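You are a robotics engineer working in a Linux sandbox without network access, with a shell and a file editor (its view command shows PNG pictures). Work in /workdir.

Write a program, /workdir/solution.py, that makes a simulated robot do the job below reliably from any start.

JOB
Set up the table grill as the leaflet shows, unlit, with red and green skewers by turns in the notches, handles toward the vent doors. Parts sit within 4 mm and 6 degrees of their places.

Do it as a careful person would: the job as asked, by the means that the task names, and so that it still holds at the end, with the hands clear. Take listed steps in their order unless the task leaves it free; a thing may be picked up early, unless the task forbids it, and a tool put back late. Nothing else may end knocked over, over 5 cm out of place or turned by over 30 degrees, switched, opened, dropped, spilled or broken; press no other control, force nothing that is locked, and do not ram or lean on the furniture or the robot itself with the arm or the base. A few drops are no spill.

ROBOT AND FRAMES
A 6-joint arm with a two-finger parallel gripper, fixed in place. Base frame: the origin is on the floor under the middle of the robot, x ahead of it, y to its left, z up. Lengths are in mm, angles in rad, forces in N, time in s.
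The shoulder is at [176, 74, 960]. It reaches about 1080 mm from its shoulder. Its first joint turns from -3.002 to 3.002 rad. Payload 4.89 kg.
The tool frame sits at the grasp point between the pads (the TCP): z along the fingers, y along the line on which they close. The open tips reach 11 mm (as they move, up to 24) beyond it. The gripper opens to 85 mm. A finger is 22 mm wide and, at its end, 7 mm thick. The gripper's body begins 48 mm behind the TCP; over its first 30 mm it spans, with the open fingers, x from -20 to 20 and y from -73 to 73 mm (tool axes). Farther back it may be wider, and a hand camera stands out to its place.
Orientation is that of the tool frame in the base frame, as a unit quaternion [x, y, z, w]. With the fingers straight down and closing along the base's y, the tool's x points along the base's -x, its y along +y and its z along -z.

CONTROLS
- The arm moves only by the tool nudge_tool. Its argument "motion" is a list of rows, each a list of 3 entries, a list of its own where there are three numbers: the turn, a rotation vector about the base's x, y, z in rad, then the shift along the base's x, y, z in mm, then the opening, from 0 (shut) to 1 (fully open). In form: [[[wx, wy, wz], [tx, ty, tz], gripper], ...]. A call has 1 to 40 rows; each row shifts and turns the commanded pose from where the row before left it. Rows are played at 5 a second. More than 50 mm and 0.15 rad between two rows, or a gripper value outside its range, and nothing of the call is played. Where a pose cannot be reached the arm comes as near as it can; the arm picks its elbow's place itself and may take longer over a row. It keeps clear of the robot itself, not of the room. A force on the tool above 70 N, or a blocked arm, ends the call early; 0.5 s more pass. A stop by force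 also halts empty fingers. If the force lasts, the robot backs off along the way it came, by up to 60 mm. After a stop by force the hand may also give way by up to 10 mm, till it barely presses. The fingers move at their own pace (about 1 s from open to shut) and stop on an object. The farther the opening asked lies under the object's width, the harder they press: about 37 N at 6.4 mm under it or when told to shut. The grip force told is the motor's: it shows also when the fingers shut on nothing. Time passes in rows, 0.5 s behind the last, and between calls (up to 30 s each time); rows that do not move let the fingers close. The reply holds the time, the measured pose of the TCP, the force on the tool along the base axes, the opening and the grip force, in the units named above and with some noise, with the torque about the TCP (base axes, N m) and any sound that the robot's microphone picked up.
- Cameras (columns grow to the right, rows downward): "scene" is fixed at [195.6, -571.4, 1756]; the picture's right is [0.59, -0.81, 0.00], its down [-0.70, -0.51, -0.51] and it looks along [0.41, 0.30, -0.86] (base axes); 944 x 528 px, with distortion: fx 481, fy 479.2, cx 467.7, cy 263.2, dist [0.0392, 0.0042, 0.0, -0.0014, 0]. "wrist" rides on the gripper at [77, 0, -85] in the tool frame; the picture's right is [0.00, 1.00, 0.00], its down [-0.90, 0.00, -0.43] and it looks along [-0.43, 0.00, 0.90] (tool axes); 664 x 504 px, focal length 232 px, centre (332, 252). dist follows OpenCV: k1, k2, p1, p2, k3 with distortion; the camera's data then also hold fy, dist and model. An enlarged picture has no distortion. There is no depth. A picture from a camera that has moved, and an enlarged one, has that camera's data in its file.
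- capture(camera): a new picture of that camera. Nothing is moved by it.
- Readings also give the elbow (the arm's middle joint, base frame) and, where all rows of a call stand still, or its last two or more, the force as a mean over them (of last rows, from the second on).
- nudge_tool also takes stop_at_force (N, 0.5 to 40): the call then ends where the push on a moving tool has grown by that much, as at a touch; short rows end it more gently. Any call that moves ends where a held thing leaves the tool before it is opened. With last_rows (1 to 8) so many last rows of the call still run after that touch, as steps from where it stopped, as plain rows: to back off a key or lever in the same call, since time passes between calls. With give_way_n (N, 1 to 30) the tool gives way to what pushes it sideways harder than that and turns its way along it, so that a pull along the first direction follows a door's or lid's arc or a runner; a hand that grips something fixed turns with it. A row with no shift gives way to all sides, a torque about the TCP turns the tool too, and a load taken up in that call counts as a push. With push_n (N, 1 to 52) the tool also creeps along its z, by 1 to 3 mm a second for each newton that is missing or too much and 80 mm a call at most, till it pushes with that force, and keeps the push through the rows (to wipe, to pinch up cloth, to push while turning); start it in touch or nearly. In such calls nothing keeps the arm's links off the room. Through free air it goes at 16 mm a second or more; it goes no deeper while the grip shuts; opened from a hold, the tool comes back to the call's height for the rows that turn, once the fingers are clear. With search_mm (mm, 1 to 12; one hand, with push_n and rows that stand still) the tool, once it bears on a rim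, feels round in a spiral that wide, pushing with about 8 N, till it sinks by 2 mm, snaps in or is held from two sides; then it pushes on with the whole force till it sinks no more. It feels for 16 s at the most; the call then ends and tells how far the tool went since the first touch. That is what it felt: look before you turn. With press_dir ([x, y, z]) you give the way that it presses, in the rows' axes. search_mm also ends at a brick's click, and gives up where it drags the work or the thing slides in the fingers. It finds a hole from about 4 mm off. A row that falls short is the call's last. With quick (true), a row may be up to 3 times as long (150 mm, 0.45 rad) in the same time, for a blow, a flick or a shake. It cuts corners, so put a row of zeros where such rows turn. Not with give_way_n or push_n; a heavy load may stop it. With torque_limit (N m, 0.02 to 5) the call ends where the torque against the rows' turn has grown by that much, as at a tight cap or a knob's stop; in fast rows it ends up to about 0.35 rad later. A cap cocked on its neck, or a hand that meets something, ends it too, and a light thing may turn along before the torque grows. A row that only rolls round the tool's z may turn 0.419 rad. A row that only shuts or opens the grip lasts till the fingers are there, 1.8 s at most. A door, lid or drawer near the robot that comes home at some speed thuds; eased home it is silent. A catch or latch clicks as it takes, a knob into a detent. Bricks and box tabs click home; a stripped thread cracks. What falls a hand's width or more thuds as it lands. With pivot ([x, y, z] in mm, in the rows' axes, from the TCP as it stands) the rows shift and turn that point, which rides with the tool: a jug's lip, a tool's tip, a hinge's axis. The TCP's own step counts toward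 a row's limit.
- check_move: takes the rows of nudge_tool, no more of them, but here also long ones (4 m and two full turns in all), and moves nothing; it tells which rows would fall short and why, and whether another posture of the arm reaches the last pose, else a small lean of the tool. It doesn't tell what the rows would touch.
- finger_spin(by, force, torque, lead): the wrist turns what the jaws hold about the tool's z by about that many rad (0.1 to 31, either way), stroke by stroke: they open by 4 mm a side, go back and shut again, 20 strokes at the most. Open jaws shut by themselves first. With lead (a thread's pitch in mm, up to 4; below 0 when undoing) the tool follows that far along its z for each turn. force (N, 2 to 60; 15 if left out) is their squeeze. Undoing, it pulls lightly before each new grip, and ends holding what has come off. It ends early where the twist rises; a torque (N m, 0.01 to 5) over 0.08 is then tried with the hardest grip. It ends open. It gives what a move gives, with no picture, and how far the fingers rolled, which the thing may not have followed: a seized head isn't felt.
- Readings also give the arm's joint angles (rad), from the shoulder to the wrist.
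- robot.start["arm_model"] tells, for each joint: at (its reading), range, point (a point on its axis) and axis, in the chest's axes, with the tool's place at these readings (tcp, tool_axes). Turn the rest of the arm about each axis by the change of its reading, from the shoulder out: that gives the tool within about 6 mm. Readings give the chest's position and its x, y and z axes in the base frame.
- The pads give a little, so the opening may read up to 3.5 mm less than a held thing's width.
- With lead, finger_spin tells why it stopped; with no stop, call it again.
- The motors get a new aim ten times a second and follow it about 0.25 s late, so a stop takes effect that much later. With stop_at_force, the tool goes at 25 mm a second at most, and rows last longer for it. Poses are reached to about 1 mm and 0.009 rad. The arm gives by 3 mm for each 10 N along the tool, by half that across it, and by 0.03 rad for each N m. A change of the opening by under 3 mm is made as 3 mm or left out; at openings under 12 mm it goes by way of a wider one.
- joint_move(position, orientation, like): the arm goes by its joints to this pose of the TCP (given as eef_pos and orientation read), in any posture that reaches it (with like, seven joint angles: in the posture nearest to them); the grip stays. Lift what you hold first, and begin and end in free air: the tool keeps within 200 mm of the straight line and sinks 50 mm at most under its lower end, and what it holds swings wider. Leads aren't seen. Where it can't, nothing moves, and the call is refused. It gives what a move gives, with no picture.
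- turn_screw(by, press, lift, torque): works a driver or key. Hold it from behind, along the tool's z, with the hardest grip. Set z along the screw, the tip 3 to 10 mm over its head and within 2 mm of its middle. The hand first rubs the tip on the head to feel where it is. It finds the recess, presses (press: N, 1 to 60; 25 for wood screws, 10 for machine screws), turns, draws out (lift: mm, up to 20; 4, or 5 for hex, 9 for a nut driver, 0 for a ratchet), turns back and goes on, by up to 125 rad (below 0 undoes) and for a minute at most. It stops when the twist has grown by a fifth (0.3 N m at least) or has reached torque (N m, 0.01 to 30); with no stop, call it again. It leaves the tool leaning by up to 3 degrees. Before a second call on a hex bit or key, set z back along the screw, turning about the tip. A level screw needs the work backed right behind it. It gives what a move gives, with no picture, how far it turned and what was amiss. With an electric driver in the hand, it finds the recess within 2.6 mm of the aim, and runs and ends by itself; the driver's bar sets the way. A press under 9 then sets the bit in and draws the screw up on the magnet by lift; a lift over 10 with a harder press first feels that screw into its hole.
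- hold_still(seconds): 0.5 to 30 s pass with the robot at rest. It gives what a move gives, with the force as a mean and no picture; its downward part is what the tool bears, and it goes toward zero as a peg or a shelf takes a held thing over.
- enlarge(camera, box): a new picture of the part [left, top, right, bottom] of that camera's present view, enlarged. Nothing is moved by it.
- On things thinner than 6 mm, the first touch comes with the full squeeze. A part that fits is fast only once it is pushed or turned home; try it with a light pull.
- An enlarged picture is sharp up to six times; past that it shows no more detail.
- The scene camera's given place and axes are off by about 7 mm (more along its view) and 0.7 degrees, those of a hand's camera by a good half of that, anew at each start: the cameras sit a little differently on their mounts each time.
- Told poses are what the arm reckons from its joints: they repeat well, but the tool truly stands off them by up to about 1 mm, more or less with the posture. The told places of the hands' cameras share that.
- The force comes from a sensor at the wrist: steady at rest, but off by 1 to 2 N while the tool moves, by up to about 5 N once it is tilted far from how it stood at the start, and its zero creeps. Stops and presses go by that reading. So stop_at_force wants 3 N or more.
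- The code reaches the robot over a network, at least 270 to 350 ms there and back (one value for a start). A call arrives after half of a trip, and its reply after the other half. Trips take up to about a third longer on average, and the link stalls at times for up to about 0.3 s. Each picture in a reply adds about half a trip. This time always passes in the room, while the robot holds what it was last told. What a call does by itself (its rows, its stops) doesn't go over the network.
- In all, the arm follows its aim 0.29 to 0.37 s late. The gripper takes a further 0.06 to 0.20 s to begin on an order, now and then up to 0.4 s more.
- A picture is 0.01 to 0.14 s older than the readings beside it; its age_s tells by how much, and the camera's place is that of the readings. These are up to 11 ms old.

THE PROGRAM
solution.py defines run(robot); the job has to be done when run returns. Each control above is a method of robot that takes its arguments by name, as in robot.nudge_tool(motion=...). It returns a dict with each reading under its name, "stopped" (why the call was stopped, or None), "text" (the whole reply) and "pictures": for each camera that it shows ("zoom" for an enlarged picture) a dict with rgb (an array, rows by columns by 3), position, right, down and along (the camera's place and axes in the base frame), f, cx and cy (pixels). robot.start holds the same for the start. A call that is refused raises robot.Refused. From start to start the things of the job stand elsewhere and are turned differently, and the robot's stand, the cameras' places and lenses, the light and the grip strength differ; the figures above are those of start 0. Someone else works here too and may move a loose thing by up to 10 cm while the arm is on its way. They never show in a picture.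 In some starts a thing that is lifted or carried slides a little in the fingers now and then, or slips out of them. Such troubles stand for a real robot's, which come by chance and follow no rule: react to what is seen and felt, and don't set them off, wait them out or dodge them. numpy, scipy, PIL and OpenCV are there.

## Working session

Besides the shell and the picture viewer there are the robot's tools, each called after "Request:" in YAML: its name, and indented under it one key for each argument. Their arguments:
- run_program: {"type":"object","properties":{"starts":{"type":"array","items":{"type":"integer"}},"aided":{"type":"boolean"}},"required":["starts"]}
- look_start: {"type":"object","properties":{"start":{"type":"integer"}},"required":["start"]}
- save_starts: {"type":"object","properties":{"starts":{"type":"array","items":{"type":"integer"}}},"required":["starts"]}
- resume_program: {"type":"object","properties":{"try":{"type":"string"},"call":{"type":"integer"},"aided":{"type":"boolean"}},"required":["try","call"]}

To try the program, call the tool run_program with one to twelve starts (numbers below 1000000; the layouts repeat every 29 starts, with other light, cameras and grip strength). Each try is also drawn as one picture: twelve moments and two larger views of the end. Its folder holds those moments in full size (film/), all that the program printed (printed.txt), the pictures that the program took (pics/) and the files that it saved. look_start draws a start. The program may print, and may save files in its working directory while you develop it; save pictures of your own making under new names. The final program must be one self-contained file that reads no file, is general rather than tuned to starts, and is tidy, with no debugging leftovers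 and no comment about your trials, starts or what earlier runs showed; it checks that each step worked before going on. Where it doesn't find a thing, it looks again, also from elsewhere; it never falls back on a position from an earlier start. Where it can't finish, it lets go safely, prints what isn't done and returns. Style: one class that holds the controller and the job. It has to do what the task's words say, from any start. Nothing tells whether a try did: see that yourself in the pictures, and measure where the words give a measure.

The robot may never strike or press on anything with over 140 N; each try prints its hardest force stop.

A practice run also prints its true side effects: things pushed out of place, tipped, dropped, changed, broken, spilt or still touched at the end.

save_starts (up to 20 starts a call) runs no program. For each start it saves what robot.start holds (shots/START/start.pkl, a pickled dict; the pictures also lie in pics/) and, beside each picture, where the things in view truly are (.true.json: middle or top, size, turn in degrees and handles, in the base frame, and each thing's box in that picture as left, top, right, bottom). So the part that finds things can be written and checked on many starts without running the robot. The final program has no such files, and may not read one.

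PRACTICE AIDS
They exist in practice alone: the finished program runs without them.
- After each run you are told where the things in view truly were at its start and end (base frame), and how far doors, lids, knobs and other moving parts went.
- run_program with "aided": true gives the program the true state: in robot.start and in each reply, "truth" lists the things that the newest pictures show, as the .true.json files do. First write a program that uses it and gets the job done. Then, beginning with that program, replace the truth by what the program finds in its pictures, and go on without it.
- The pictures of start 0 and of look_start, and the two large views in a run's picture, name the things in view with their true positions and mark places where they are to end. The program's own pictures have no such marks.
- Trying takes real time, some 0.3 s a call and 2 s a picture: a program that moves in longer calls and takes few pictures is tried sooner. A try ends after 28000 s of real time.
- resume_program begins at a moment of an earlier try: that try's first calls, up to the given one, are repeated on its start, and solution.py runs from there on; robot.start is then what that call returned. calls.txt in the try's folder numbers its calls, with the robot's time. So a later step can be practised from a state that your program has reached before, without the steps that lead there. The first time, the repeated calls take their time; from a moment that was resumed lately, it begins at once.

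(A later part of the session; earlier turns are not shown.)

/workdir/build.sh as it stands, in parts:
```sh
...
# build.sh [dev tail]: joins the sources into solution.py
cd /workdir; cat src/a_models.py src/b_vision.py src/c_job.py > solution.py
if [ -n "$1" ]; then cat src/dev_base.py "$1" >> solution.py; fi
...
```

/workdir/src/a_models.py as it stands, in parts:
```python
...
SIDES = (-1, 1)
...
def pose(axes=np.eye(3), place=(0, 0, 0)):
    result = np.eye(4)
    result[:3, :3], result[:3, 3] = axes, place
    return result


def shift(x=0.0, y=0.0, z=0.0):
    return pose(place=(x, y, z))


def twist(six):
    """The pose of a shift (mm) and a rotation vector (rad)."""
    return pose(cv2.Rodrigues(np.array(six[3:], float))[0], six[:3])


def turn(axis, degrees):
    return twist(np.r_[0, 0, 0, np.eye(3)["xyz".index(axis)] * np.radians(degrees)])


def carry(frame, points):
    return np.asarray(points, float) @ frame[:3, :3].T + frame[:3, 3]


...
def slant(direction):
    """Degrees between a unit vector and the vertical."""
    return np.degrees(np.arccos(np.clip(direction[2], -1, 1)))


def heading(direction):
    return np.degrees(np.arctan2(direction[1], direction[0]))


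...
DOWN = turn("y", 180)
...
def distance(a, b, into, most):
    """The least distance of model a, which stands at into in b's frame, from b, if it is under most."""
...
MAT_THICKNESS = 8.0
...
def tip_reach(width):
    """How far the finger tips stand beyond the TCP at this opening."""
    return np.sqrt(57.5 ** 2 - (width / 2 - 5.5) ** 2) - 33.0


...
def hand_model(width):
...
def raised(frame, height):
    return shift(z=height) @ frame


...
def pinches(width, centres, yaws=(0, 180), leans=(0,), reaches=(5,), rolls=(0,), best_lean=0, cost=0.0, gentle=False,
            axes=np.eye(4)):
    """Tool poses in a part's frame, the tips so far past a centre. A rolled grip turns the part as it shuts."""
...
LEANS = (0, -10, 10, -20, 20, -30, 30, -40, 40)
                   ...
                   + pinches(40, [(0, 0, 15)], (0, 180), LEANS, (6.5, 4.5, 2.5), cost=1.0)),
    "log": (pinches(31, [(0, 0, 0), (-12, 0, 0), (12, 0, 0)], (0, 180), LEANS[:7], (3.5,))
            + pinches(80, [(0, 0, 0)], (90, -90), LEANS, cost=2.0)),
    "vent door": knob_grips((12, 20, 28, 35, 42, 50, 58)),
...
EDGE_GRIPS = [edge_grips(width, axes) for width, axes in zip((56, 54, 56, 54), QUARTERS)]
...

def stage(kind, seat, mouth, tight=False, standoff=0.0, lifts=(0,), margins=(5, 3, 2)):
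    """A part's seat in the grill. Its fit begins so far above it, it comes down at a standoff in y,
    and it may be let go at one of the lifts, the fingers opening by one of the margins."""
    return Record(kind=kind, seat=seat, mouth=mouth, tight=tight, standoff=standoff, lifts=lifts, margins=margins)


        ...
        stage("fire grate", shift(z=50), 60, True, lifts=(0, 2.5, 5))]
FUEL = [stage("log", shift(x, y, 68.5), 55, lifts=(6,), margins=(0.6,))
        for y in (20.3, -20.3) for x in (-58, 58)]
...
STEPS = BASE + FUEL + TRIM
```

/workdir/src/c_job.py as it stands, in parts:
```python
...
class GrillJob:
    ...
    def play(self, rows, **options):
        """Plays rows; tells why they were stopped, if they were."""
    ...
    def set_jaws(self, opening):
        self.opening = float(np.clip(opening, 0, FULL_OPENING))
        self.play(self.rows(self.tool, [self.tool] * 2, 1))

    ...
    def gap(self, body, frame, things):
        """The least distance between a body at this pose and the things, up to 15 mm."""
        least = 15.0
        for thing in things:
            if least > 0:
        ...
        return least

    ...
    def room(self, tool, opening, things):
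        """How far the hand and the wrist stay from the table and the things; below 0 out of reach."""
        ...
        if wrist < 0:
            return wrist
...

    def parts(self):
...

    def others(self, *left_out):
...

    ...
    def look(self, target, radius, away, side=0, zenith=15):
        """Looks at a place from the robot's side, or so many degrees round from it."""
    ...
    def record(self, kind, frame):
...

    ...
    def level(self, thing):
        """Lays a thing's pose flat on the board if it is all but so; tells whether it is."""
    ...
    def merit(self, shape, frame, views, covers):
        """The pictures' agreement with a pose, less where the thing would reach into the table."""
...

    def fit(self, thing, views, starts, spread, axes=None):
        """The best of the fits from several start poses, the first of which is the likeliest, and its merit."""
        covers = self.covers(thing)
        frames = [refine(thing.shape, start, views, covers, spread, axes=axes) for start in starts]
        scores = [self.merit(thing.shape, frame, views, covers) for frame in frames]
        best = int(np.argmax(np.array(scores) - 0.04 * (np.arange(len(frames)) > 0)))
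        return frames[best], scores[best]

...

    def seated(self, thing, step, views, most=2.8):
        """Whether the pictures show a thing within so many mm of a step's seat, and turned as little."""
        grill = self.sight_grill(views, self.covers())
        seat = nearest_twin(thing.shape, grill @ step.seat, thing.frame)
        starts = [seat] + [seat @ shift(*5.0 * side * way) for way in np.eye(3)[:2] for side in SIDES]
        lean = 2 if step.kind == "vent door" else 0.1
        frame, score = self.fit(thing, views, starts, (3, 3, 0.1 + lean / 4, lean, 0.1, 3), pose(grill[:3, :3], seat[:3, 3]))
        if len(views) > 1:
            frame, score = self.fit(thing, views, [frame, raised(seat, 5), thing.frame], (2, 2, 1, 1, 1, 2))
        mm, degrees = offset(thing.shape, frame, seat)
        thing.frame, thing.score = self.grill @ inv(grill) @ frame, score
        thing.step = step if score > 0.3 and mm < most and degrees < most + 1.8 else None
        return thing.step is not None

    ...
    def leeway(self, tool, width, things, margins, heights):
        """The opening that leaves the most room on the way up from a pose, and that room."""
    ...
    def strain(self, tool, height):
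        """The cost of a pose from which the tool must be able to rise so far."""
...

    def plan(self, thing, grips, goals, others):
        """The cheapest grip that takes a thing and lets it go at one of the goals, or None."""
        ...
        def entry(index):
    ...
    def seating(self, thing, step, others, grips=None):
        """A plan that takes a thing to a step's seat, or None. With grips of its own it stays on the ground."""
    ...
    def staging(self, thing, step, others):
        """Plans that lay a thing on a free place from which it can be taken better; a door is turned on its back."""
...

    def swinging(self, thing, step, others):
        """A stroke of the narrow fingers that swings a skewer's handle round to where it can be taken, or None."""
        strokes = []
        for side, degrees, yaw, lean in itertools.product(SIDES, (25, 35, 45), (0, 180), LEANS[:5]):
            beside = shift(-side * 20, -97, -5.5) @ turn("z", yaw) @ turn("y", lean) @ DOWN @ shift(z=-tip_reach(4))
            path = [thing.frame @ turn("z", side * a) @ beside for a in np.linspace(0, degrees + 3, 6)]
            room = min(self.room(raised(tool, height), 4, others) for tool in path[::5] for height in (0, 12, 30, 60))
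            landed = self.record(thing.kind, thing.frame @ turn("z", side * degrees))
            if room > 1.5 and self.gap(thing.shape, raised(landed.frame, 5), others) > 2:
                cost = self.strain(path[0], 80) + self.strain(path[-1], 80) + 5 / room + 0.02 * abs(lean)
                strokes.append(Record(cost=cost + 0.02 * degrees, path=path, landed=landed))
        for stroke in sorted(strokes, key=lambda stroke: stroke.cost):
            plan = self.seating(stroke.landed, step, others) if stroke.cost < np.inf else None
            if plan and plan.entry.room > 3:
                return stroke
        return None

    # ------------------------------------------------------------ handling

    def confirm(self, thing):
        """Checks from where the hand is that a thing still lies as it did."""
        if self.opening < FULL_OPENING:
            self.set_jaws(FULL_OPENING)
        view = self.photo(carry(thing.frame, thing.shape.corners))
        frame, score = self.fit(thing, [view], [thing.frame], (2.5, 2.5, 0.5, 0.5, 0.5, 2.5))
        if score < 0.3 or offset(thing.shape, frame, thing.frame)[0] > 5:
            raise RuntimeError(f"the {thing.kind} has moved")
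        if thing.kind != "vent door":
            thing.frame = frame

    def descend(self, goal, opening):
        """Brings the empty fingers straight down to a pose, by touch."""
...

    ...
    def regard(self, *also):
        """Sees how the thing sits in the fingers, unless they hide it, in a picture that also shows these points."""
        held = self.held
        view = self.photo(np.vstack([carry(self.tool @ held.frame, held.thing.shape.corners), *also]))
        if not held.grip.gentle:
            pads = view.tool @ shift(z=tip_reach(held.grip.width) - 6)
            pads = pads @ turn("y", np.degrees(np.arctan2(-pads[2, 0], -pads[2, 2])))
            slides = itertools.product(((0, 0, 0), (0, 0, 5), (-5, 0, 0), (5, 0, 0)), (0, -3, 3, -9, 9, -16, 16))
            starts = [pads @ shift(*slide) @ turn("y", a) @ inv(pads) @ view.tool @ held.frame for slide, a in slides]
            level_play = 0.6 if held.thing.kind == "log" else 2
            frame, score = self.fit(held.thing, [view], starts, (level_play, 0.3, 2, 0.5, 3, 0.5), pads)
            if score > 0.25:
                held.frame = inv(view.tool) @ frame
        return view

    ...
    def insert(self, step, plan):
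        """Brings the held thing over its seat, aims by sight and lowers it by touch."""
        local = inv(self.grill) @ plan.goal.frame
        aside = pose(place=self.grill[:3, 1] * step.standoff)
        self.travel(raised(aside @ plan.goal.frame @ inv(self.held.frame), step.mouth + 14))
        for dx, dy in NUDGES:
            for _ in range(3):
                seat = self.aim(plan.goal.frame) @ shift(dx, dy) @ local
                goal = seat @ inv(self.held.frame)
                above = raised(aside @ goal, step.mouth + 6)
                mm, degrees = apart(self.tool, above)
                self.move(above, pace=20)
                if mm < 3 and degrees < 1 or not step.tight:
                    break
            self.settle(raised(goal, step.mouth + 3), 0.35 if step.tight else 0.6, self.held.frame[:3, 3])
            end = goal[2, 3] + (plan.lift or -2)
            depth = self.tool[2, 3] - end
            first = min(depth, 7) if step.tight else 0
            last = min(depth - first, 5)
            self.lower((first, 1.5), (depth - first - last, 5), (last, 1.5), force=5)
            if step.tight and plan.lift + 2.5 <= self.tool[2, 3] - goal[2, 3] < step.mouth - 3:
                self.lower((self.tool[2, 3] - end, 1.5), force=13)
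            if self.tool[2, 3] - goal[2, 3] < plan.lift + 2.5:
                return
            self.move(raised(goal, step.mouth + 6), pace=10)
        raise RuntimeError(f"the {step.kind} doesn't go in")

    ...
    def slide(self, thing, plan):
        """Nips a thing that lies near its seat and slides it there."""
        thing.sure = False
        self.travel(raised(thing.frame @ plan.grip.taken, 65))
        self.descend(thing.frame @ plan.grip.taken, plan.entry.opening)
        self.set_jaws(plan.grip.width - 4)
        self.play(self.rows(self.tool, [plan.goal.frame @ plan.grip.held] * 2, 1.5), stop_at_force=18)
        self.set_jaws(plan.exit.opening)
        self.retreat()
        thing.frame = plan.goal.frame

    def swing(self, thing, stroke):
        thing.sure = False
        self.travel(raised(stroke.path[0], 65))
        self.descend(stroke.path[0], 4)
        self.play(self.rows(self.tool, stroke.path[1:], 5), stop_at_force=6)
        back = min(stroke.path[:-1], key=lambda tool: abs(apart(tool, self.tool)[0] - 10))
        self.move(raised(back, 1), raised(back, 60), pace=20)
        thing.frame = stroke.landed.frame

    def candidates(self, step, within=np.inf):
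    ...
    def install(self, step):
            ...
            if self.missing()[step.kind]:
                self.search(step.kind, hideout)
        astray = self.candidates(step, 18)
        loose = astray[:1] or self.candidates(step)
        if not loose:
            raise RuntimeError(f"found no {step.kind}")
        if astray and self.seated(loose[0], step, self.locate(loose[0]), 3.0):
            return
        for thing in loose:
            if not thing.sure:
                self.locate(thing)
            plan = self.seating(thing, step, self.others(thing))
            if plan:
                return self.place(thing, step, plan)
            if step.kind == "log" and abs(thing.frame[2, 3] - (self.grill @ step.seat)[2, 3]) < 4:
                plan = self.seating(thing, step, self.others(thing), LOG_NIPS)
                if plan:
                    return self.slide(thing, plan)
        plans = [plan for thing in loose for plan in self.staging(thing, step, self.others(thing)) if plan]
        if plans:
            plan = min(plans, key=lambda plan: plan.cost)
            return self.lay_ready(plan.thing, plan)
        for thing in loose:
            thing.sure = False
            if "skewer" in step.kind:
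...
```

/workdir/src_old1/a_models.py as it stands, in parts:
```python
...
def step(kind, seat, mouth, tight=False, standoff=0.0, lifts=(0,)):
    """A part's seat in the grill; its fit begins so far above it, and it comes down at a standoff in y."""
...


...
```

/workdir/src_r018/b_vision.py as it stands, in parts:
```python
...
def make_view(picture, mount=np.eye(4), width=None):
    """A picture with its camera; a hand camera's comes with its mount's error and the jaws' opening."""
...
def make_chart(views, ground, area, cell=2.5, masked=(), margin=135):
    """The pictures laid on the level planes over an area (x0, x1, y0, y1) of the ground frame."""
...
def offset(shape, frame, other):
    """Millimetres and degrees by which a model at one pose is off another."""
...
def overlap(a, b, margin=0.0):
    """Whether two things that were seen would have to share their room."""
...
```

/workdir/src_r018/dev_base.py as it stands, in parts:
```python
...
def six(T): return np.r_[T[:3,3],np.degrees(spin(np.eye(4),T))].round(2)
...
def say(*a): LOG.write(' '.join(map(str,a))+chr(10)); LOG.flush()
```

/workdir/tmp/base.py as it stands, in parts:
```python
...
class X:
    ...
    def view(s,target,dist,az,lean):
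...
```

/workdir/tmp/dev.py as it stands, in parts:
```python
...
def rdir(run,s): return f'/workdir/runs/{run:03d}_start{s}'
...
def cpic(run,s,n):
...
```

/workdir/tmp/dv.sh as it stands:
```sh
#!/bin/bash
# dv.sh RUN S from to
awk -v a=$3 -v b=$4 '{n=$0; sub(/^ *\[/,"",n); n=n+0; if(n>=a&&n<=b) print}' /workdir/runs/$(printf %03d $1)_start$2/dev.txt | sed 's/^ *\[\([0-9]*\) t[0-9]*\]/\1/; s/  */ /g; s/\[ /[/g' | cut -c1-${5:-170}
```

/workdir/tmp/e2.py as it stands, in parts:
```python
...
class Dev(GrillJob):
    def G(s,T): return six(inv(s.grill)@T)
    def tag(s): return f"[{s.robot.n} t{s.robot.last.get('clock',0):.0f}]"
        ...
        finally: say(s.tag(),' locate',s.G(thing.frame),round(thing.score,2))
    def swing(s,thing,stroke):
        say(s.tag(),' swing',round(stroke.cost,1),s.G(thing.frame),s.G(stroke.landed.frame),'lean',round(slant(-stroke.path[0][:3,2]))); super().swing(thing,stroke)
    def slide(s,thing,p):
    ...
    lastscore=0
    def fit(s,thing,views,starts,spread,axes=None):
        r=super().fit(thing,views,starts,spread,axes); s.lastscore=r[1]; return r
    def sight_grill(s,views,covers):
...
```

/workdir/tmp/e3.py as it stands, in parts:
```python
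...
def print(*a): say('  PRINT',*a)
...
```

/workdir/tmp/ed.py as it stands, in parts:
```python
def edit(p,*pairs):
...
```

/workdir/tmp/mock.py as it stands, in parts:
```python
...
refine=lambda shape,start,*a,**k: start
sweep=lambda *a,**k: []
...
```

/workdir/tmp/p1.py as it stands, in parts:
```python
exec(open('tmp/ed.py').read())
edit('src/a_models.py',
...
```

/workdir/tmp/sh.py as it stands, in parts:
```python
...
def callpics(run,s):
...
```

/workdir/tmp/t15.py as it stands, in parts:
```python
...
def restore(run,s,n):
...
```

```bash
cd /workdir && cat > tmp/rep.sh <<'E'
#!/bin/bash
# rep.sh RUN [width]: setbacks and verdicts
for d in /workdir/runs/$(printf %03d $1)_start*; do echo "== ${d##*_}"; grep -h "SETBACK\|VERDICT\|Traceback\|PRINT\|stopped:\|seated.*False\|sound\|heard" $d/dev.txt | grep -v "PRINT Setback\|grill is set up" | sed 's/^ *\[\([0-9]*\)\( t[0-9]*\)\?\]/\1/; s/  */ /g; s/; the commanded.*//; s/ | \(red\|gre\) ?//g; s/ |//g' | awk '{k=$0; sub(/^[0-9]+/,"",k); if(k!=p)print; p=k}' | cut -c1-${2:-200}; cat $d/printed.txt | tail -5; done
E
bash tmp/rep.sh 20; for s in 42 44 38 34; do echo; grep -h -A6 "INSTALL vent" runs/020_start$s/dev.txt | grep "locate\|stock\|plan\|search" | head -5 | sed 's/  */ /g' | cut -c1-170; done
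```

```text
== start31
93 seated log 1 False 0.61 [ 0.94 3.17 -0.03 0. 0. 0.02]
97 seated log 2 False 0.67 [ 0.52 3.14 -0.22 0.15 0.01 -0.1 ]
102 stopped: stopped in row 2: the held thing left the tool
103 stopped: stopped in row 3: the held thing left the tool
176 seated log 1 False 0.47 [-6.38 0.2 -0.02 0.02 0.04 -0.06]
180 seated log 2 False 0.63 [-6.29 0.37 -0.64 0.47 0.13 0.05]
280 stopped: stopped in row 4: the held thing left the tool
280 SETBACK the vent door slipped out of the fingers
451 SETBACK the fingers didn't get the red skewer
561 seated red skewer 3 False 0.67 [ 0.11 -2.61 2.03 -0.12 0.15 0.09]
VERDICT ash 0.7 fir 0.7 log 1.4 log 1.4 log 0.9 log 0.9 ven 1.1 ven 1.3 rai 0.7 rai 0.4 gla 0.7 red 1.3 gre 1.3 gre 1.0 red 1.7
== start34
99 stopped: stopped in row 5: the held thing left the tool
99 SETBACK the log slipped out of the fingers
138 SETBACK the fingers didn't get the log
220 seated log 1 False 0.32 [-0.56 -5.73 -0.02 0.01 0.01 -0.56]
224 seated log 2 False 0.68 [ 2.39 9.82 -0.08 0.2 -0.08 -0.52]
254 SETBACK found no way to take the vent door
 PRINT Not in place: vent door, vent door, rail, rail, glaze pot, red skewer, green skewer, red skewer, green skewer, red skewer, green skewer
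VERDICT ash 1.7 fir 0.8 log 1.6 log 2.8[-0.8, 2.7, -0.5] log 0.9 log 0.9 ven ? ven ? rai ? rai ? gla ?
== start35
115 seated log 1 False 0.49 [ 5.65 3.74 -0.02 0. -0.01 -0.24]
119 seated log 2 False 0.69 [ 5.61 4.09 -1. 0.61 2.09 0.31]
155 seated log 1 False 0.53 [ 2.45 -3.83 -0.02 0. 0. 0.43]
159 seated log 2 False 0.68 [ 3.16 -3.54 -0.99 0.32 0.09 0.45]
165 stopped: stopped in row 5: the held thing left the tool
VERDICT ash 1.4 fir 1.5 log 1.1 log 2.4[0.8, 2.2, -0.5] log 0.6 log 0.6 ven 1.3 ven 0.8 rai 1.3 rai 1.2 gla 2.0 red 2.0 gre 1.3 gre 1.5 red 1.3
== start38
101 SETBACK the log slipped out of the fingers
102 stopped: stopped in row 1: the held thing left the tool
102 SETBACK the arm didn't get there (stopped in row 1: the held thing left the tool
279 SETBACK found no way to take the vent door
 PRINT Not in place: vent door, rail, rail, glaze pot, red skewer, green skewer, red skewer, green skewer, red skewer, green skewer
VERDICT ash 0.9 fir 1.0 log 0.7 log 1.5 log 0.8 log 0.8 ven 0.6 ven ? rai ? rai ? gla ?
== start40
126 stopped: stopped in row 7: the held thing left the tool
126 heard: thud
126 SETBACK the log slipped out of the fingers
146 stopped: stopped in row 5: the held thing left the tool
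146 SETBACK the log slipped out of the fingers
187 stopped: stopped in row 6: the held thing left the tool
187 SETBACK the log slipped out of the fingers
404 stopped: stopped in row 5: the held thing left the tool
404 SETBACK the glaze pot slipped out of the fingers
VERDICT ash 2.2[0.7, 2.1, -0.0] fir 1.1 log 1.9 log 1.9 log 0.5 log 2.4[2.1, 0.9, -0.5] ven 0.8 ven 1.1 rai 0.1 rai 0.9 gla 1.5 red 1.6 gre 1.1 gre 1.3 red 2.1
== start42
154 stopped: stopped in row 2: the held thing left the tool
191 SETBACK found no way to take the vent door
 PRINT Not in place: vent door, vent door, rail, rail, glaze pot, red skewer, green skewer, red skewer, green skewer, red skewer, green skewer
VERDICT ash 1.2 fir 0.6 log 1.1 log 1.2 log 0.5 log 0.5 ven ? ven ? rai ? rai ? gla ?
== start43
77 SETBACK the fingers touched something on their way down
VERDICT ash 1.5 fir 0.6 log 2.4[1.4, 2.0, -0.5] log 1.4 log 1.2 log 0.5 ven 0.5 ven 1.0 rai 0.3 rai 0.6 gla 0.9 red 1.1 gre 1.3 gre 1.0 red 1.3
== start44
182 SETBACK found no way to take the vent door
 PRINT Not in place: vent door, vent door, rail, rail, glaze pot, red skewer, green skewer, red skewer, green skewer, red skewer, green skewer
VERDICT ash 1.2 fir 0.6 log 2.1 log 2.0 log 0.7 log 1.6 ven ? ven ? rai ? rai ? gla ?

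[173 t377] stock rail:0.89 rail:0.87 green:0.78 green:0.77 red s:0.76 green:0.75 red s:0.73 red s:0.71 vent :0.71 glaze:0.58
[179 t407] search_grill [(array([-385.56, -144.96, 0. , 1.83, 0.19, -0.26]), np.float64(0.55))]
[183 t419] locate [-303.2 -151.73 1.23 72.64 -0.68 0.68] 0.83
[191 t445] locate [-303.24 -151.56 1.15 72.82 -0.61 0.51] 0.86
[195 t471] locate [-303.42 -151.8 1. 72.48 -0.5 0.81] 0.84

[174 t374] locate [-326.78 -153.22 0.95 71.41 1.78 4.23] 0.79
[182 t399] locate [-326.91 -153.29 1.21 72.48 2.1 3.9 ] 0.79
[186 t425] locate [-326.87 -152.92 0.85 72.52 2.11 3.8 ] 0.88
[190 t438] locate [-326.77 -153.29 1.08 71.54 2.01 4.08] 0.84
[194 t465] locate [-326.76 -153.32 1.2 72.44 2.16 3.52] 0.85

[209 t479] locate [-351.91 -188.25 0.75 37.46 62.98 107.86] 0.81
[213 t492] locate [-470.45 -149.9 -6.88 49.14 18.55 39.15] 0.81
[213 t492] plan c17.7 w56 lean 6/17 roll -0.1/-0.1 in 1.8 out 5.0@66 lift 0 at [-470.45 -149.9 -6.88]
[233 t541] locate [-353.87 -0.46 0.91 60.55 16.19 26.55] 0.78
[233 t541] plan c3.5 w56 lean 27/67 roll -0.0/0.2 in 4.8 out 5.0@66 lift 0 at [-353.87 -0.46 0.91]

[246 t550] locate [-299.45 -170.42 0.74 68.56 26.68 36.75] 0.83
[254 t576] locate [-299.65 -170.51 1.16 68.97 26.87 36.87] 0.84
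[258 t598] locate [-299.59 -170.28 0.17 68.11 26.38 36.73] 0.79
[262 t611] locate [-299.63 -170.38 0.52 68.75 26.74 36.71] 0.85
[266 t634] locate [-299.55 -170.4 0.55 68.79 27.34 36.58] 0.83
```

```bash
cd /workdir/tmp && cat > t26.py <<'E'
exec(open('t15.py').read().split("if __name__")[0])
import glob
def last(run,s,k=-1): return restore(run,s,int(sorted(glob.glob(rdir(run,s)+'/snap*'))[k][-8:-4]))
if __name__=='__main__':
  for s in (42,44,38,34):
    j=last(20,s); print('==',s,[ (t.kind[:4],six(inv(j.grill)@t.frame)[[0,1,5]].round().tolist()) for t in j.things if t.kind in('mat','rail','glaze pot','vent door') and not t.step])
    for th in [t for t in j.things if t.kind=='vent door' and not t.step]:
        oth=j.others(th); F=th.frame
        print(' door',six(inv(j.grill)@F),[p and round(p.cost,1) for p in j.staging(th,STEPS[7],oth)],bool(j.seating(th,STEPS[7],oth)))
        rows=[]
        for g in EDGE_GRIPS[0]:
            tool=F@g.taken; st=j.strain(tool,80)
            if st==np.inf: continue
            w=j.leeway(tool,g.width,oth,(10,7,4.5,3),(0,12,30,60))
            if w.room<=0: continue
            hand=hand_model(round(w.opening)); own=[round(j.gap(hand,raised(tool,h),[th]),1) for h in (0,10,20,35)]
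            rows.append((round(min(w.room,j.room(tool,g.width,oth)+1,1.6*min(own)),1),round(slant(-tool[:3,2])),round(g.cost,1),round(w.room,1),w.opening,round(j.room(tool,g.width,oth),1),min(own)))
        print('  ',len(rows),sorted(rows)[::-1][:5])
E
OMP_NUM_THREADS=1 python3 t26.py | sed 's/np.float64//g; s/(\([-0-9.]*\))/\1/g'
```

```text
== 42 [('mat', [0.0, -19.0, 0.0]), ('rail', [0.0, -128.0, -180.0]), ('rail', [0.0, -168.0, -180.0]), ('glaz', [-204.0, -180.0, -84.0]), ('vent', [-303.0, -152.0, 0.0]), ('vent', [-303.0, -152.0, 0.0])]
 door [-303.17 -151.68    1.07   72.72   -0.51    0.28] [None, None, None, None, None] False
   103 [(1.0, 58, 1.5, 4.9, 76, -0.0, 9.8), (1.0, 58, 1.2, 9.9, 76, -0.0, 9.8), (1.0, 58, 1.1, 3.6, 76, -0.0, 9.8), (1.0, 58, 0.8, 9.7, 76, -0.0, 9.8), (1.0, 58, 0.4, 8.1, 76, -0.0, 9.8)]
 door [-303.17 -151.6     1.05   72.81   -0.47    0.23] [None, None, None, None, None] False
   103 [(1.0, 58, 1.5, 4.9, 76, -0.0, 9.8), (1.0, 58, 1.2, 9.9, 76, -0.0, 9.8), (1.0, 58, 1.1, 3.6, 76, -0.0, 9.8), (1.0, 58, 0.8, 9.6, 76, -0.0, 9.8), (1.0, 58, 0.4, 8.1, 76, -0.0, 9.8)]
== 44 [('mat', [-0.0, -20.0, 0.0]), ('rail', [0.0, -168.0, 0.0]), ('rail', [0.0, -128.0, 0.0]), ('glaz', [-210.0, -161.0, -40.0]), ('vent', [-327.0, -153.0, 3.0]), ('vent', [-327.0, -153.0, 3.0])]
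 door [-326.88 -153.19    0.9    72.42    2.25    3.39] [None, None, None, None, None] False
   103 [(0.9, 38, 3.1, 5.0, 76, -0.1, 10.0), (0.9, 38, 3.1, 4.9, 76, -0.1, 10.0), (0.9, 37, 1.5, 4.2, 76, -0.1, 10.0), (0.9, 37, 1.5, 4.2, 76, -0.1, 10.0), (0.9, 37, 1.2, 8.1, 76, -0.1, 10.0)]
 door [-326.77 -153.42    1.22   72.59    2.26    3.49] [None, None, None, None, None] False
   103 [(1.0, 38, 0.4, 4.4, 76, -0.0, 9.9), (1.0, 38, 0.4, 4.4, 76, -0.0, 9.9), (0.9, 38, 1.5, 4.4, 76, -0.1, 10.0), (0.9, 38, 1.5, 4.4, 76, -0.1, 10.0), (0.9, 38, 1.2, 8.3, 76, -0.1, 10.0)]
== 38 [('mat', [-0.0, -20.0, -0.0]), ('rail', [-0.0, -168.0, -0.0]), ('rail', [-0.0, -128.0, -0.0]), ('glaz', [-240.0, -129.0, -51.0]), ('vent', [-352.0, -189.0, 108.0])]
 door [-352.1  -188.67    0.76   37.9    63.14  108.3 ] [None, None, None, None] False
   36 [(0.8, 37, 1.2, 0.8, 76, -0.2, 9.4), (0.0, 37, 1.2, 0.0, 76, -0.2, 9.4), (-0.2, 29, 2.2, 1.1, 65.0, -1.2, 4.2), (-0.2, 29, 2.2, 1.1, 65.0, -1.2, 4.2), (-1.1, 14, 1.7, 1.6, 65.0, -2.1, 4.2)]
== 34 [('mat', [-0.0, -19.0, 0.0]), ('rail', [0.0, -169.0, 0.0]), ('rail', [0.0, -128.0, 0.0]), ('glaz', [-190.0, -149.0, -48.0]), ('vent', [-300.0, -171.0, 37.0]), ('vent', [-300.0, -170.0, 37.0])]
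 door [-299.66 -170.69    1.08   68.65   27.68   36.54] [None, None, None, None, None] False
   39 [(0.9, 48, 1.2, 4.8, 70, -0.1, 6.9), (0.9, 48, 0.9, 6.8, 70, -0.1, 6.9), (0.9, 48, 0.8, 3.1, 70, -0.1, 6.9), (0.9, 48, 0.5, 6.1, 70, -0.1, 6.9), (0.9, 48, 0.1, 4.4, 70, -0.1, 6.9)]
 door [-299.63 -170.26    0.49   68.47   27.1    36.52] [None, None, None, None, None] False
   37 [(0.9, 47, 1.2, 4.7, 70, -0.1, 6.9), (0.9, 47, 0.9, 6.8, 70, -0.1, 6.9), (0.9, 47, 0.8, 3.0, 70, -0.1, 6.9), (0.9, 47, 0.5, 6.1, 70, -0.1, 6.9), (0.9, 47, 0.1, 4.4, 70, -0.1, 6.9)]
```

```bash
cd /workdir/tmp && python3 sh.py 20 38 3 0.66 206-209 284-286
```

```text
[207, 209, 285]
```

View /workdir/tmp/m.png

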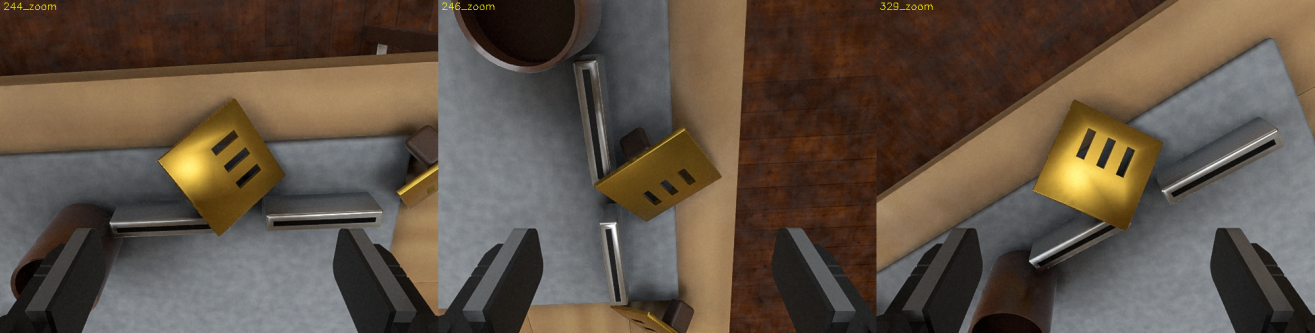

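```bash
cd /workdir && python3 tmp/lg.py 20 31 101-105 | cut -c1-150; python3 tmp/lg.py 20 35 163-166 | cut -c1-150; bash tmp/dv.sh 20 34 196 242 130; python3 tmp/lg.py 20 34 213-217 | cut -c1-130; cd tmp; python3 sh.py 20 34 4 0.5 200-224
```

```text
101 nudge 9 [  0.    0.  -42.1] 33.0 | [650.4, -328.3, 846.3] w 32.8 0.1 F [-0.6, 1.4, 0.9] [-0.18, -0.04, -0.01] 
102 nudge 2 [0. 0. 0.] 20.0 | [650.1, -328.0, 847.1] w 21.6 6.8 F [-0.8, 0.6, 3.2] [-0.16, -0.14, 0.01] stopped in row 2: the held thing left the tool
103 nudge 4 [-2.   2.3 -0.9] 20.0 | [648.3, -326.0, 847.5] w 23.5 1.2 F [-0.8, 1.4, 0.1] [-0.19, -0.1, -0.01] stopped in row 3: the held thing left th
104 nudge 2 [0. 0. 0.] 30.0 | [648.3, -326.1, 848.0] w 30.5 0.0 F [-0.5, 1.0, 0.2] [-0.15, -0.05, 0.0] 
105 nudge 4 [ 0.  0. 18.] 30.0 | [648.2, -325.8, 865.7] w 30.5 0.0 F [0.1, 1.3, 0.5] [-0.17, 0.03, -0.04] 
163 nudge 9 [  0.    0.  -41.4] 30.0 | [715.1, 181.0, 849.7] w 30.0 0.0 F [0.7, -0.1, 0.2] [0.01, 0.09, 0.0] 
164 nudge 2 [0. 0. 0.] 17.0 | [715.0, 181.1, 850.1] w 18.9 3.9 F [0.2, -0.2, 1.2] [0.04, 0.07, 0.0] 
165 nudge 5 [4.2 2.6 0.6] 17.0 | [719.1, 183.3, 850.8] w 18.1 1.5 F [0.5, -1.1, 0.2] [0.14, 0.1, -0.04] stopped in row 5: the held thing left the tool
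166 nudge 2 [0. 0. 0.] 27.0 | [719.1, 183.3, 850.8] w 26.7 0.0 F [0.5, -1.1, -0.6] [0.16, 0.08, -0.02] 
200 lower True 52.3 went [-0.9 -0.5 -44.1] F [0.6, 0.7, -1.2] thing [57.44 -19.93 82.58 0.21 -0.15 179.82]
202 regard 0.47 slide [0.64 -0.06 -0.83 -0.65 0.13 -0.59]
203 grill 0.87 [0.34 -0.25 -0.14 -0.04]
206 lower True 51.4 went [0.1 0.3 -44.4] F [0.4, 0.3, -1.3] thing [59.49 -20.57 81.32 0.03 -0.31 179.71]
208 regard 0.47 slide [-5.6 -0.38 2.92 -1.08 -2.96 0.13]
209 grill 0.86 [0.13 -0.09 0.05 0.01]
213 lower True 51.6 went [-1.1 0.2 -49.2] F [0.5, 0.6, -1.0] thing [56.74 -20.26 76.94 -0.3 0.48 -179.93]
220 seated log 1 False 0.32 [-0.56 -5.73 -0.02 0.01 0.01 -0.56]
220 INSTALL log [58. -20.3]
224 locate [56.65 -29.6 72.35 -11.22 -1.05 -0.89] 0.47
224 seated log 2 False 0.68 [2.39 9.82 -0.08 0.2 -0.08 -0.52]
224 slide c7.1 in 3.0@27 out 2.0@25 [60.39 -10.48 68.42 0.2 -0.08 -0.52]
234 INSTALL log [58. -20.3]
238 locate [59.6 -21.06 68.96 0.22 -1.32 -0.45] 0.59
238 seated log 2 True 0.58 [1.48 -0.56 0.53 0.24 -1.01 -0.33]
242 seated log 2 True 0.62 [1.92 0.7 1.3 -0.24 -1.03 -0.01]
242 seated log 2 True 0.51 [-0.21 2.13 -0.21 0.02 0.54 0.08]
242 seated log 2 True 0.62 [1.93 0.76 1.44 0.78 -0.73 -0.13]
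242 seated log 2 True 0.54 [1.06 -0.32 0.65 0.53 -0.06 -0.12]
242 INSTALL vent door [-60. -80.2]
213 nudge 14 [  0.    0.  -51.6] 0.0 | [509.7, -357.4, 845.6] w 27.7 18.7 F [0.5, 0.6, -1.0] [-0.09, 0.04, 0.03] stopped in row 14
214 nudge 2 [0. 0. 0.] 32.2 | [508.5, -357.8, 845.8] w 32.3 0.1 F [0.6, 0.4, -0.4] [-0.06, 0.06, 0.03] 
215 nudge 2 [0. 0. 0.] 23.0 | [508.5, -357.8, 845.9] w 27.0 19.8 F [0.8, 0.2, -0.4] [0.0, 0.07, 0.04] 
216 nudge 2 [0. 0. 0.] 32.2 | [508.5, -357.8, 845.9] w 31.9 0.0 F [0.8, 0.2, -0.6] [-0.03, 0.08, 0.05] 
217 nudge 4 [ 0.  0. 18.] 32.2 | [508.3, -357.7, 864.0] w 31.9 0.0 F [0.5, 0.5, -1.0] [-0.05, 0.03, 0.01] 
[202, 203, 208, 209, 220, 222, 224]
```

View /workdir/tmp/m.png

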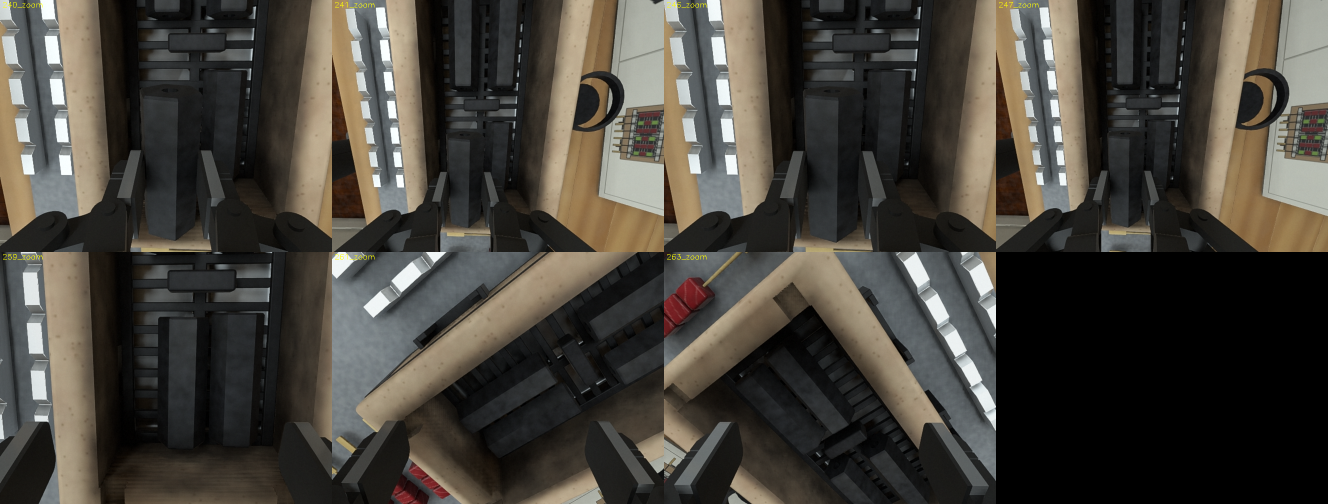

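```bash
cd /workdir && cat > tmp/p2.py <<'E'
exec(open('tmp/ed.py').read())
edit('src/a_models.py',
('''LEANS[:7], (3.5,))
            + pinches(80, [(0, 0, 0)], (90, -90), LEANS, cost=2.0)),''','''LEANS[:7], (8.5,))
            + pinches(80, [(0, 0, 0)], (90, -90), LEANS, cost=2.0)),'''),
('''55, lifts=(6,), margins=(0.6,))''','''55, lifts=(11,), margins=(0.6,))'''),
('''def stage(kind,''','''PUSHER = 4


def sweeps(skewer):
    """Paths of the narrow fingers that swing a skewer's handle round, each with the skewer's pose after it."""
    for side, degrees, yaw, lean in itertools.product(SIDES, (25, 35, 45), (0, 180), LEANS[:5]):
        beside = shift(-side * 20, -97, -5.5) @ turn("z", yaw) @ turn("y", lean) @ DOWN @ shift(z=-tip_reach(PUSHER))
        path = [skewer.frame @ turn("z", side * a) @ beside for a in np.linspace(0, degrees + 3, 6)]
        yield Record(path=path, landed=skewer.frame @ turn("z", side * degrees), cost=0.02 * (abs(lean) + degrees))


def pushes(thing, ground):
    """Straight paths of the narrow fingers that push a thing along a top, each with its pose after it."""
    shape = thing.shape
    x, y, _ = carry(thing.frame, shape.middle)
    floor = carry(thing.frame, shape.corners)[:, 2].min()
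    for z, course, yaw in itertools.product({floor, max(floor, ground)}, range(0, 360, 20), (0, 90, 180, 270)):
        way = turn("z", course)[:3, 0]
        tools = [shift(*(x, y, z + 4) - back * way) @ turn("z", course + yaw) @ DOWN @ shift(z=-tip_reach(PUSHER))
                 for back in np.arange(shape.radius + 24, 0, -3)]
        free = list(itertools.takewhile(
            lambda tool: distance(hand_model(PUSHER), shape, inv(thing.frame) @ tool, 5) > 4, tools))
        for length in (16, 26) if 0 < len(free) < len(tools) else ():
            path = [shift(*a * way) @ free[-1] for a in np.linspace(0, length + 5, 6)]
            yield Record(path=path, landed=shift(*length * way) @ thing.frame, cost=0.02 * length + (yaw % 180 == 0))


def stage(kind,'''),
)
s=open('src/c_job.py').read()
a=s.index('    def swinging(self'); b=s.index('    # ------------------------------------------------------------ handling')
s=s[:a]+'''    def shoving(self, thing, step, others):
        """A stroke of the fingers that moves a thing, on or toward the board, to where it can be taken; or None."""
        def outside(frame):
            mat = next(other for other in others if other.kind == "mat")
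            return (np.abs(carry(inv(mat.frame) @ frame, thing.shape.middle)) - mat.shape.half)[:2].max()

        strokes = []
        for stroke in sweeps(thing) if "skewer" in thing.kind else pushes(thing, self.grill[2, 3]):
            room = min(self.room(raised(tool, height), PUSHER, others)
                       for tool in stroke.path[::5] for height in (0, 12, 30, 60))
            space = self.gap(thing.shape, raised(stroke.landed, 5), others)
            if room > 1.5 and space > 2 and outside(stroke.landed) < max(12, outside(thing.frame)):
                stroke.cost += self.strain(stroke.path[0], 80) + self.strain(stroke.path[-1], 80) + 5 / room + 2 / space
                strokes += [stroke] if stroke.cost < np.inf else []
        for stroke in sorted(strokes, key=lambda stroke: stroke.cost)[:30]:
            landed = self.record(thing.kind, stroke.landed)
            plans = [self.seating(landed, step, others)]
            if thing.kind == "vent door":
                plans += self.staging(landed, step, others)
            if any(plan and plan.entry.room > 3 for plan in plans):
                return stroke
        return None

'''+s[b:]
a=s.index('    def fit(self'); b=s.index('    def seated(self')
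s=s[:a]+'''    def fits(self, thing, views, starts, spread, axes=None):
        """Fits from several start poses, the first of which is the likeliest; the best comes first."""
        covers = self.covers(thing)
        fits = [self.record(thing.kind, refine(thing.shape, start, views, covers, spread, axes=axes)) for start in starts]
        for fit in fits:
            fit.score = self.merit(thing.shape, fit.frame, views, covers)
        return sorted(fits, key=lambda fit: -fit.score - 0.04 * (fit is fits[0]))

    def locate(self, thing):
        """Fits a thing anew from two sides, and gives those views; forgets it if it isn't there."""
        shape = thing.shape
        for _ in range(3):
            middle = carry(thing.frame, shape.middle)
            views = [self.look(middle, shape.radius + 45, 150 + shape.radius, self.side + side, 25) for side in (-45, 45)]
            self.things = self.others(thing)
            taken = [other for other in self.parts() if other.kind == thing.kind or not other.step]
            x, y, _ = carry(inv(self.grill), middle)
            chart = make_chart(views, self.grill, (x - 110, x + 110, y - 110, y + 110), 2.0)
            floors = {0, -MAT_THICKNESS, max(0, round(carry(inv(self.grill) @ thing.frame, shape.corners)[:, 2].min()))}
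            starts = [thing.frame] + [guess.frame for guess in sweep(shape, chart, 3, floors, 10, taken)]
            fits = [fit for fit in self.fits(thing, views, starts, (4, 4, 4, 8, 8, 6)) if fit.score > 0.36
                    and not any(overlap(fit, other) for other in taken if other.kind == thing.kind)]
            if not fits:
                raise RuntimeError(f"the {thing.kind} isn't where it was")
            best = next((fit for fit in fits if fit.score > 0.45 and overlap(fit, thing)), fits[0])
            thing.frame, thing.score = best.frame, best.score
            self.things.append(thing)
            if norm(carry(thing.frame, shape.middle) - middle) < 20:
                break
        self.level(thing)
        thing.sure = True
        return views

'''+s[b:]
open('src/c_job.py','w').write(s)
edit('src/c_job.py',
('''        frame, score = self.fit(thing, views, starts, (3, 3, 0.1 + lean / 4, lean, 0.1, 3), pose(grill[:3, :3], seat[:3, 3]))
        if len(views) > 1:
            frame, score = self.fit(thing, views, [frame, raised(seat, 5), thing.frame], (2, 2, 1, 1, 1, 2))
        mm, degrees = offset(thing.shape, frame, seat)
        thing.frame, thing.score = self.grill @ inv(grill) @ frame, score
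        thing.step = step if score > 0.3''','''        fit = self.fits(thing, views, starts, (3, 3, 0.1 + lean / 4, lean, 0.1, 3), pose(grill[:3, :3], seat[:3, 3]))[0]
        if len(views) > 1:
            fit = self.fits(thing, views, [fit.frame, raised(seat, 5), thing.frame], (2, 2, 1, 1, 1, 2))[0]
        mm, degrees = offset(thing.shape, fit.frame, seat)
        thing.frame, thing.score = self.grill @ inv(grill) @ fit.frame, fit.score
        thing.step = step if fit.score > 0.3'''),
('''        frame, score = self.fit(thing, [view], [thing.frame], (2.5, 2.5, 0.5, 0.5, 0.5, 2.5))
        if score < 0.3 or offset(thing.shape, frame, thing.frame)[0] > 5:
            raise RuntimeError(f"the {thing.kind} has moved")
        if thing.kind != "vent door":
            thing.frame = frame
''','''        fit = self.fits(thing, [view], [thing.frame], (2.5, 2.5, 0.5, 0.5, 0.5, 2.5))[0]
        if fit.score < 0.3 or offset(thing.shape, fit.frame, thing.frame)[0] > 5:
            raise RuntimeError(f"the {thing.kind} has moved")
        if thing.kind != "vent door":
            thing.frame = fit.frame
'''),
('''            frame, score = self.fit(held.thing, [view], starts, (level_play, 0.3, 2, 0.5, 3, 0.5), pads)
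            if score > 0.25:
                held.frame = inv(view.tool) @ frame
''','''            fit = self.fits(held.thing, [view], starts, (level_play, 0.3, 2, 0.5, 3, 0.5), pads)[0]
            if fit.score > 0.25:
                held.frame = inv(view.tool) @ fit.frame
'''),
('''            end = goal[2, 3] + (plan.lift or -2)
            depth = self.tool[2, 3] - end
''','''            lowest = (seat @ plan.grip.held)[2, 3] + plan.lift if plan.lift else -np.inf
            end, home = max(goal[2, 3] - 2, lowest), max(goal[2, 3], lowest) + 2.5
            depth = self.tool[2, 3] - end
'''),
('''            if step.tight and plan.lift + 2.5 <= self.tool[2, 3] - goal[2, 3] < step.mouth - 3:
''','''            if step.tight and home <= self.tool[2, 3] < goal[2, 3] + step.mouth - 3:
'''),
('''            if self.tool[2, 3] - goal[2, 3] < plan.lift + 2.5:
''','''            if self.tool[2, 3] < home:
'''),
('''        self.set_jaws(plan.grip.width - 4)
        self.play(self.rows(self.tool, [plan.goal.frame @ plan.grip.held] * 2, 1.5), stop_at_force=18)
''','''        self.set_jaws(plan.grip.width - 5)
        for _ in range(3):
            if not self.play(self.rows(self.tool, [plan.goal.frame @ plan.grip.held] * 2, 1.5), stop_at_force=15):
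                break
'''),
('''    def swing(self, thing, stroke):
''','''    def shove(self, thing, stroke):
'''),
('''        self.descend(stroke.path[0], 4)
''','''        self.descend(stroke.path[0], PUSHER)
'''),
('''        thing.frame = stroke.landed.frame
''','''        thing.frame = stroke.landed
'''),
('''        for thing in loose:
            thing.sure = False
            if "skewer" in step.kind:
                self.locate(thing)
                stroke = self.swinging(thing, step, self.others(thing))
                if stroke:
                    return self.swing(thing, stroke)
''','''        for thing in loose:
            thing.sure = False
            if carry(inv(self.grill) @ thing.frame, thing.shape.corners)[:, 2].min() < 10:
                self.locate(thing)
                stroke = self.shoving(thing, step, self.others(thing))
                thing.sure = False
                if stroke:
                    return self.shove(thing, stroke)
'''),
)
edit('tmp/e2.py',
('''    def swing(s,thing,stroke):
        say(s.tag(),' swing',round(stroke.cost,1),s.G(thing.frame),s.G(stroke.landed.frame),'lean',round(slant(-stroke.path[0][:3,2]))); super().swing(thing,stroke)''',
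'''    def shove(s,thing,stroke):
        say(s.tag(),' SHOVE',thing.kind,round(stroke.cost,1),s.G(thing.frame),s.G(stroke.landed),'lean',round(slant(-stroke.path[0][:3,2]))); super().shove(thing,stroke)'''),
('''    def fit(s,thing,views,starts,spread,axes=None):
        r=super().fit(thing,views,starts,spread,axes); s.lastscore=r[1]; return r''','''    def fits(s,thing,views,starts,spread,axes=None):
        r=super().fits(thing,views,starts,spread,axes); s.lastscore=r[0].score; return r'''))
E
python3 tmp/p2.py && sed -i 's/SETBACK\\|/SETBACK\\|SHOVE\\| slide c\\|/' tmp/rep.sh && ./build.sh tmp/e2.py && OMP_NUM_THREADS=1 python3 tmp/mock.py 16 0 4 7 18; cd tmp; cat > t27.py <<'E'
exec(open('t26.py').read().split("\nif __name__")[0])
j=last(20,38); th=[t for t in j.things if t.kind=='vent door' and not t.step][0]; t=time.time()
st=j.shoving(th,STEPS[7],j.others(th)); print(time.time()-t, st and (st.cost,six(inv(j.grill)@st.path[0]),six(inv(j.grill)@st.path[-1]),six(inv(j.grill)@th.frame),six(inv(j.grill)@st.landed)))
for s,snap,n0 in ((42,None,187),(44,None,178),(34,None,250)):
    ns=sorted(int(f[-8:-4]) for f in glob.glob(rdir(20,s)+'/snap*')); 
    from sh import callpics
    P=sorted(callpics(20,s)); d=[l for l in open(rdir(20,s)+'/dev.txt') if 'locate' in l]
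    k=[n for n in ns if n<=n0-4][-1]; j=restore(20,s,k); print(s,k,[six(inv(j.grill)@t.frame)[:3].round() for t in j.things if t.kind=='vent door'])
E
OMP_NUM_THREADS=1 python3 t27.py; grep -A9 -m1 "INSTALL vent" ../runs/020_start44/dev.txt | cut -c1-150;  grep -A9 -m1 "INSTALL vent" ../runs/020_start34/dev.txt | cut -c1-150
```

```text
1681 solution.py
0 done 17 sim 797 cpu 20
4 done 17 sim 757 cpu 19
7 done 17 sim 854 cpu 24
18 done 17 sim 824 cpu 22
1.868175745010376 None
42 163 [array([-303., -151.,   -1.])]
44 170 [array([-327., -153.,    1.]), array([-386., -147.,    0.])]
34 242 [array([-300., -170.,    0.]), array([-381., -151.,   23.])]
[170 t362] INSTALL vent door [-60.  -80.2]
[174 t374]  locate [-326.78 -153.22    0.95   71.41    1.78    4.23] 0.79
[182 t399]  locate [-326.91 -153.29    1.21   72.48    2.1     3.9 ] 0.79
[182 t399]    SETBACK found no way to take the vent door
  PRINT Setback: found no way to take the vent door
[182 t399] INSTALL vent door [-60.  -80.2]
[186 t425]  locate [-326.87 -152.92    0.85   72.52    2.11    3.8 ] 0.88
[190 t438]  locate [-326.77 -153.29    1.08   71.54    2.01    4.08] 0.84
[190 t438]    SETBACK found no way to take the vent door
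  PRINT Setback: found no way to take the vent door
[242 t539] INSTALL vent door [-60.  -80.2]
[246 t550]  locate [-299.45 -170.42    0.74   68.56   26.68   36.75] 0.83
[254 t576]  locate [-299.65 -170.51    1.16   68.97   26.87   36.87] 0.84
[254 t576]    SETBACK found no way to take the vent door
  PRINT Setback: found no way to take the vent door
[254 t576] INSTALL vent door [-60.  -80.2]
[258 t598]  locate [-299.59 -170.28    0.17   68.11   26.38   36.73] 0.79
[262 t611]  locate [-299.63 -170.38    0.52   68.75   26.74   36.71] 0.85
[262 t611]    SETBACK found no way to take the vent door
  PRINT Setback: found no way to take the vent door
```

```bash
cd /workdir/tmp; cat > t27.py <<'E'
exec(open('t26.py').read().split("\nif __name__")[0])
j=last(20,38); thing=th=[t for t in j.things if t.kind=='vent door' and not t.step][0]; others=j.others(th); R=[]
mat=next(o for o in others if o.kind=='mat')
for stroke in pushes(th,j.grill[2,3]):
    room=min(j.room(raised(tool,h),PUSHER,others) for tool in stroke.path[::5] for h in (0,12,30,60)); space=j.gap(th.shape,raised(stroke.landed,5),others)
    d=(inv(j.grill)@stroke.landed)[:3,3]-(inv(j.grill)@th.frame)[:3,3]
    if room>0 and space>0: R.append((round(heading(d)),round(norm(d)),round(room,1),round(space,1),round((np.abs(carry(inv(mat.frame)@stroke.landed,th.shape.middle))-mat.shape.half)[:2].max()),round(j.strain(stroke.path[0],80),1),stroke))
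for r in [r for r in R if r[2]>1 and r[5]<9][:24]: print(r[:-1],[p and round(p.entry.room,1) for p in j.staging(j.record(th.kind,r[-1].landed),STEPS[7],others)] if r[1]>20 else '')
for s,k,ns,f6 in ((44,170,(176,178),None),(34,242,(248,250),None),(42,163,(185,187),[-385.56,-144.96,0,1.83,.19,-.26])):
    j=restore(20,s,k); ds=[t for t in j.things if t.kind=='vent door']
    if f6: ds.append(j.record('vent door',j.grill@twist(np.r_[f6[:3],np.radians(f6[3:])]))); j.things.append(ds[-1])
    it=itertools.cycle([make_view(cpic(20,s,n),j.mount,85) for n in ns]); j.look=lambda *a: next(it)
    j.locate(ds[1]); print(s,six(inv(j.grill)@ds[1].frame),ds[1].score)
E
OMP_NUM_THREADS=1 python3 t27.py | sed 's/np.float64//g; s/(\([-0-9.]*\))/\1/g'
```

```text
(-5, 16, 2.4, 0.3, -9, 0.6) 
(-5, 26, 2.4, 0.7, -8, 0.6) [None, None, None, None]
(-5, 16, 2.8, 0.3, -9, 0.2) 
(-5, 26, 2.8, 0.7, -8, 0.2) [None, None, None, None]
(-5, 16, 2.4, 0.3, -9, 0.2) 
(-5, 26, 2.4, 0.7, -8, 0.2) [None, None, None, None]
(-5, 16, 2.8, 0.3, -9, 0.6) 
(-5, 26, 2.8, 0.7, -8, 0.6) [None, None, None, None]
(-5, 16, 2.4, 0.3, -9, 0.6) 
(-5, 26, 2.4, 0.7, -8, 0.6) [None, None, None, None]
(-5, 16, 4.3, 0.3, -9, 0.2) 
(-5, 26, 4.3, 0.7, -8, 0.2) [None, None, None, None]
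(-5, 16, 2.4, 0.3, -9, 0.2) 
(-5, 26, 2.4, 0.7, -8, 0.2) [None, None, None, None]
(-5, 16, 4.3, 0.3, -9, 0.6) 
(-5, 26, 4.3, 0.7, -8, 0.6) [None, None, None, None]
44 [-384.73 -145.31   -0.39    0.9     0.18    0.3 ] 0.5551585751715922
34 [-380.51 -150.89   23.42   85.25   40.79   43.67] 0.791419163688828
42 [-385.04 -144.83   -0.1     1.95   -0.21   -0.05] 0.6010168162802789
```

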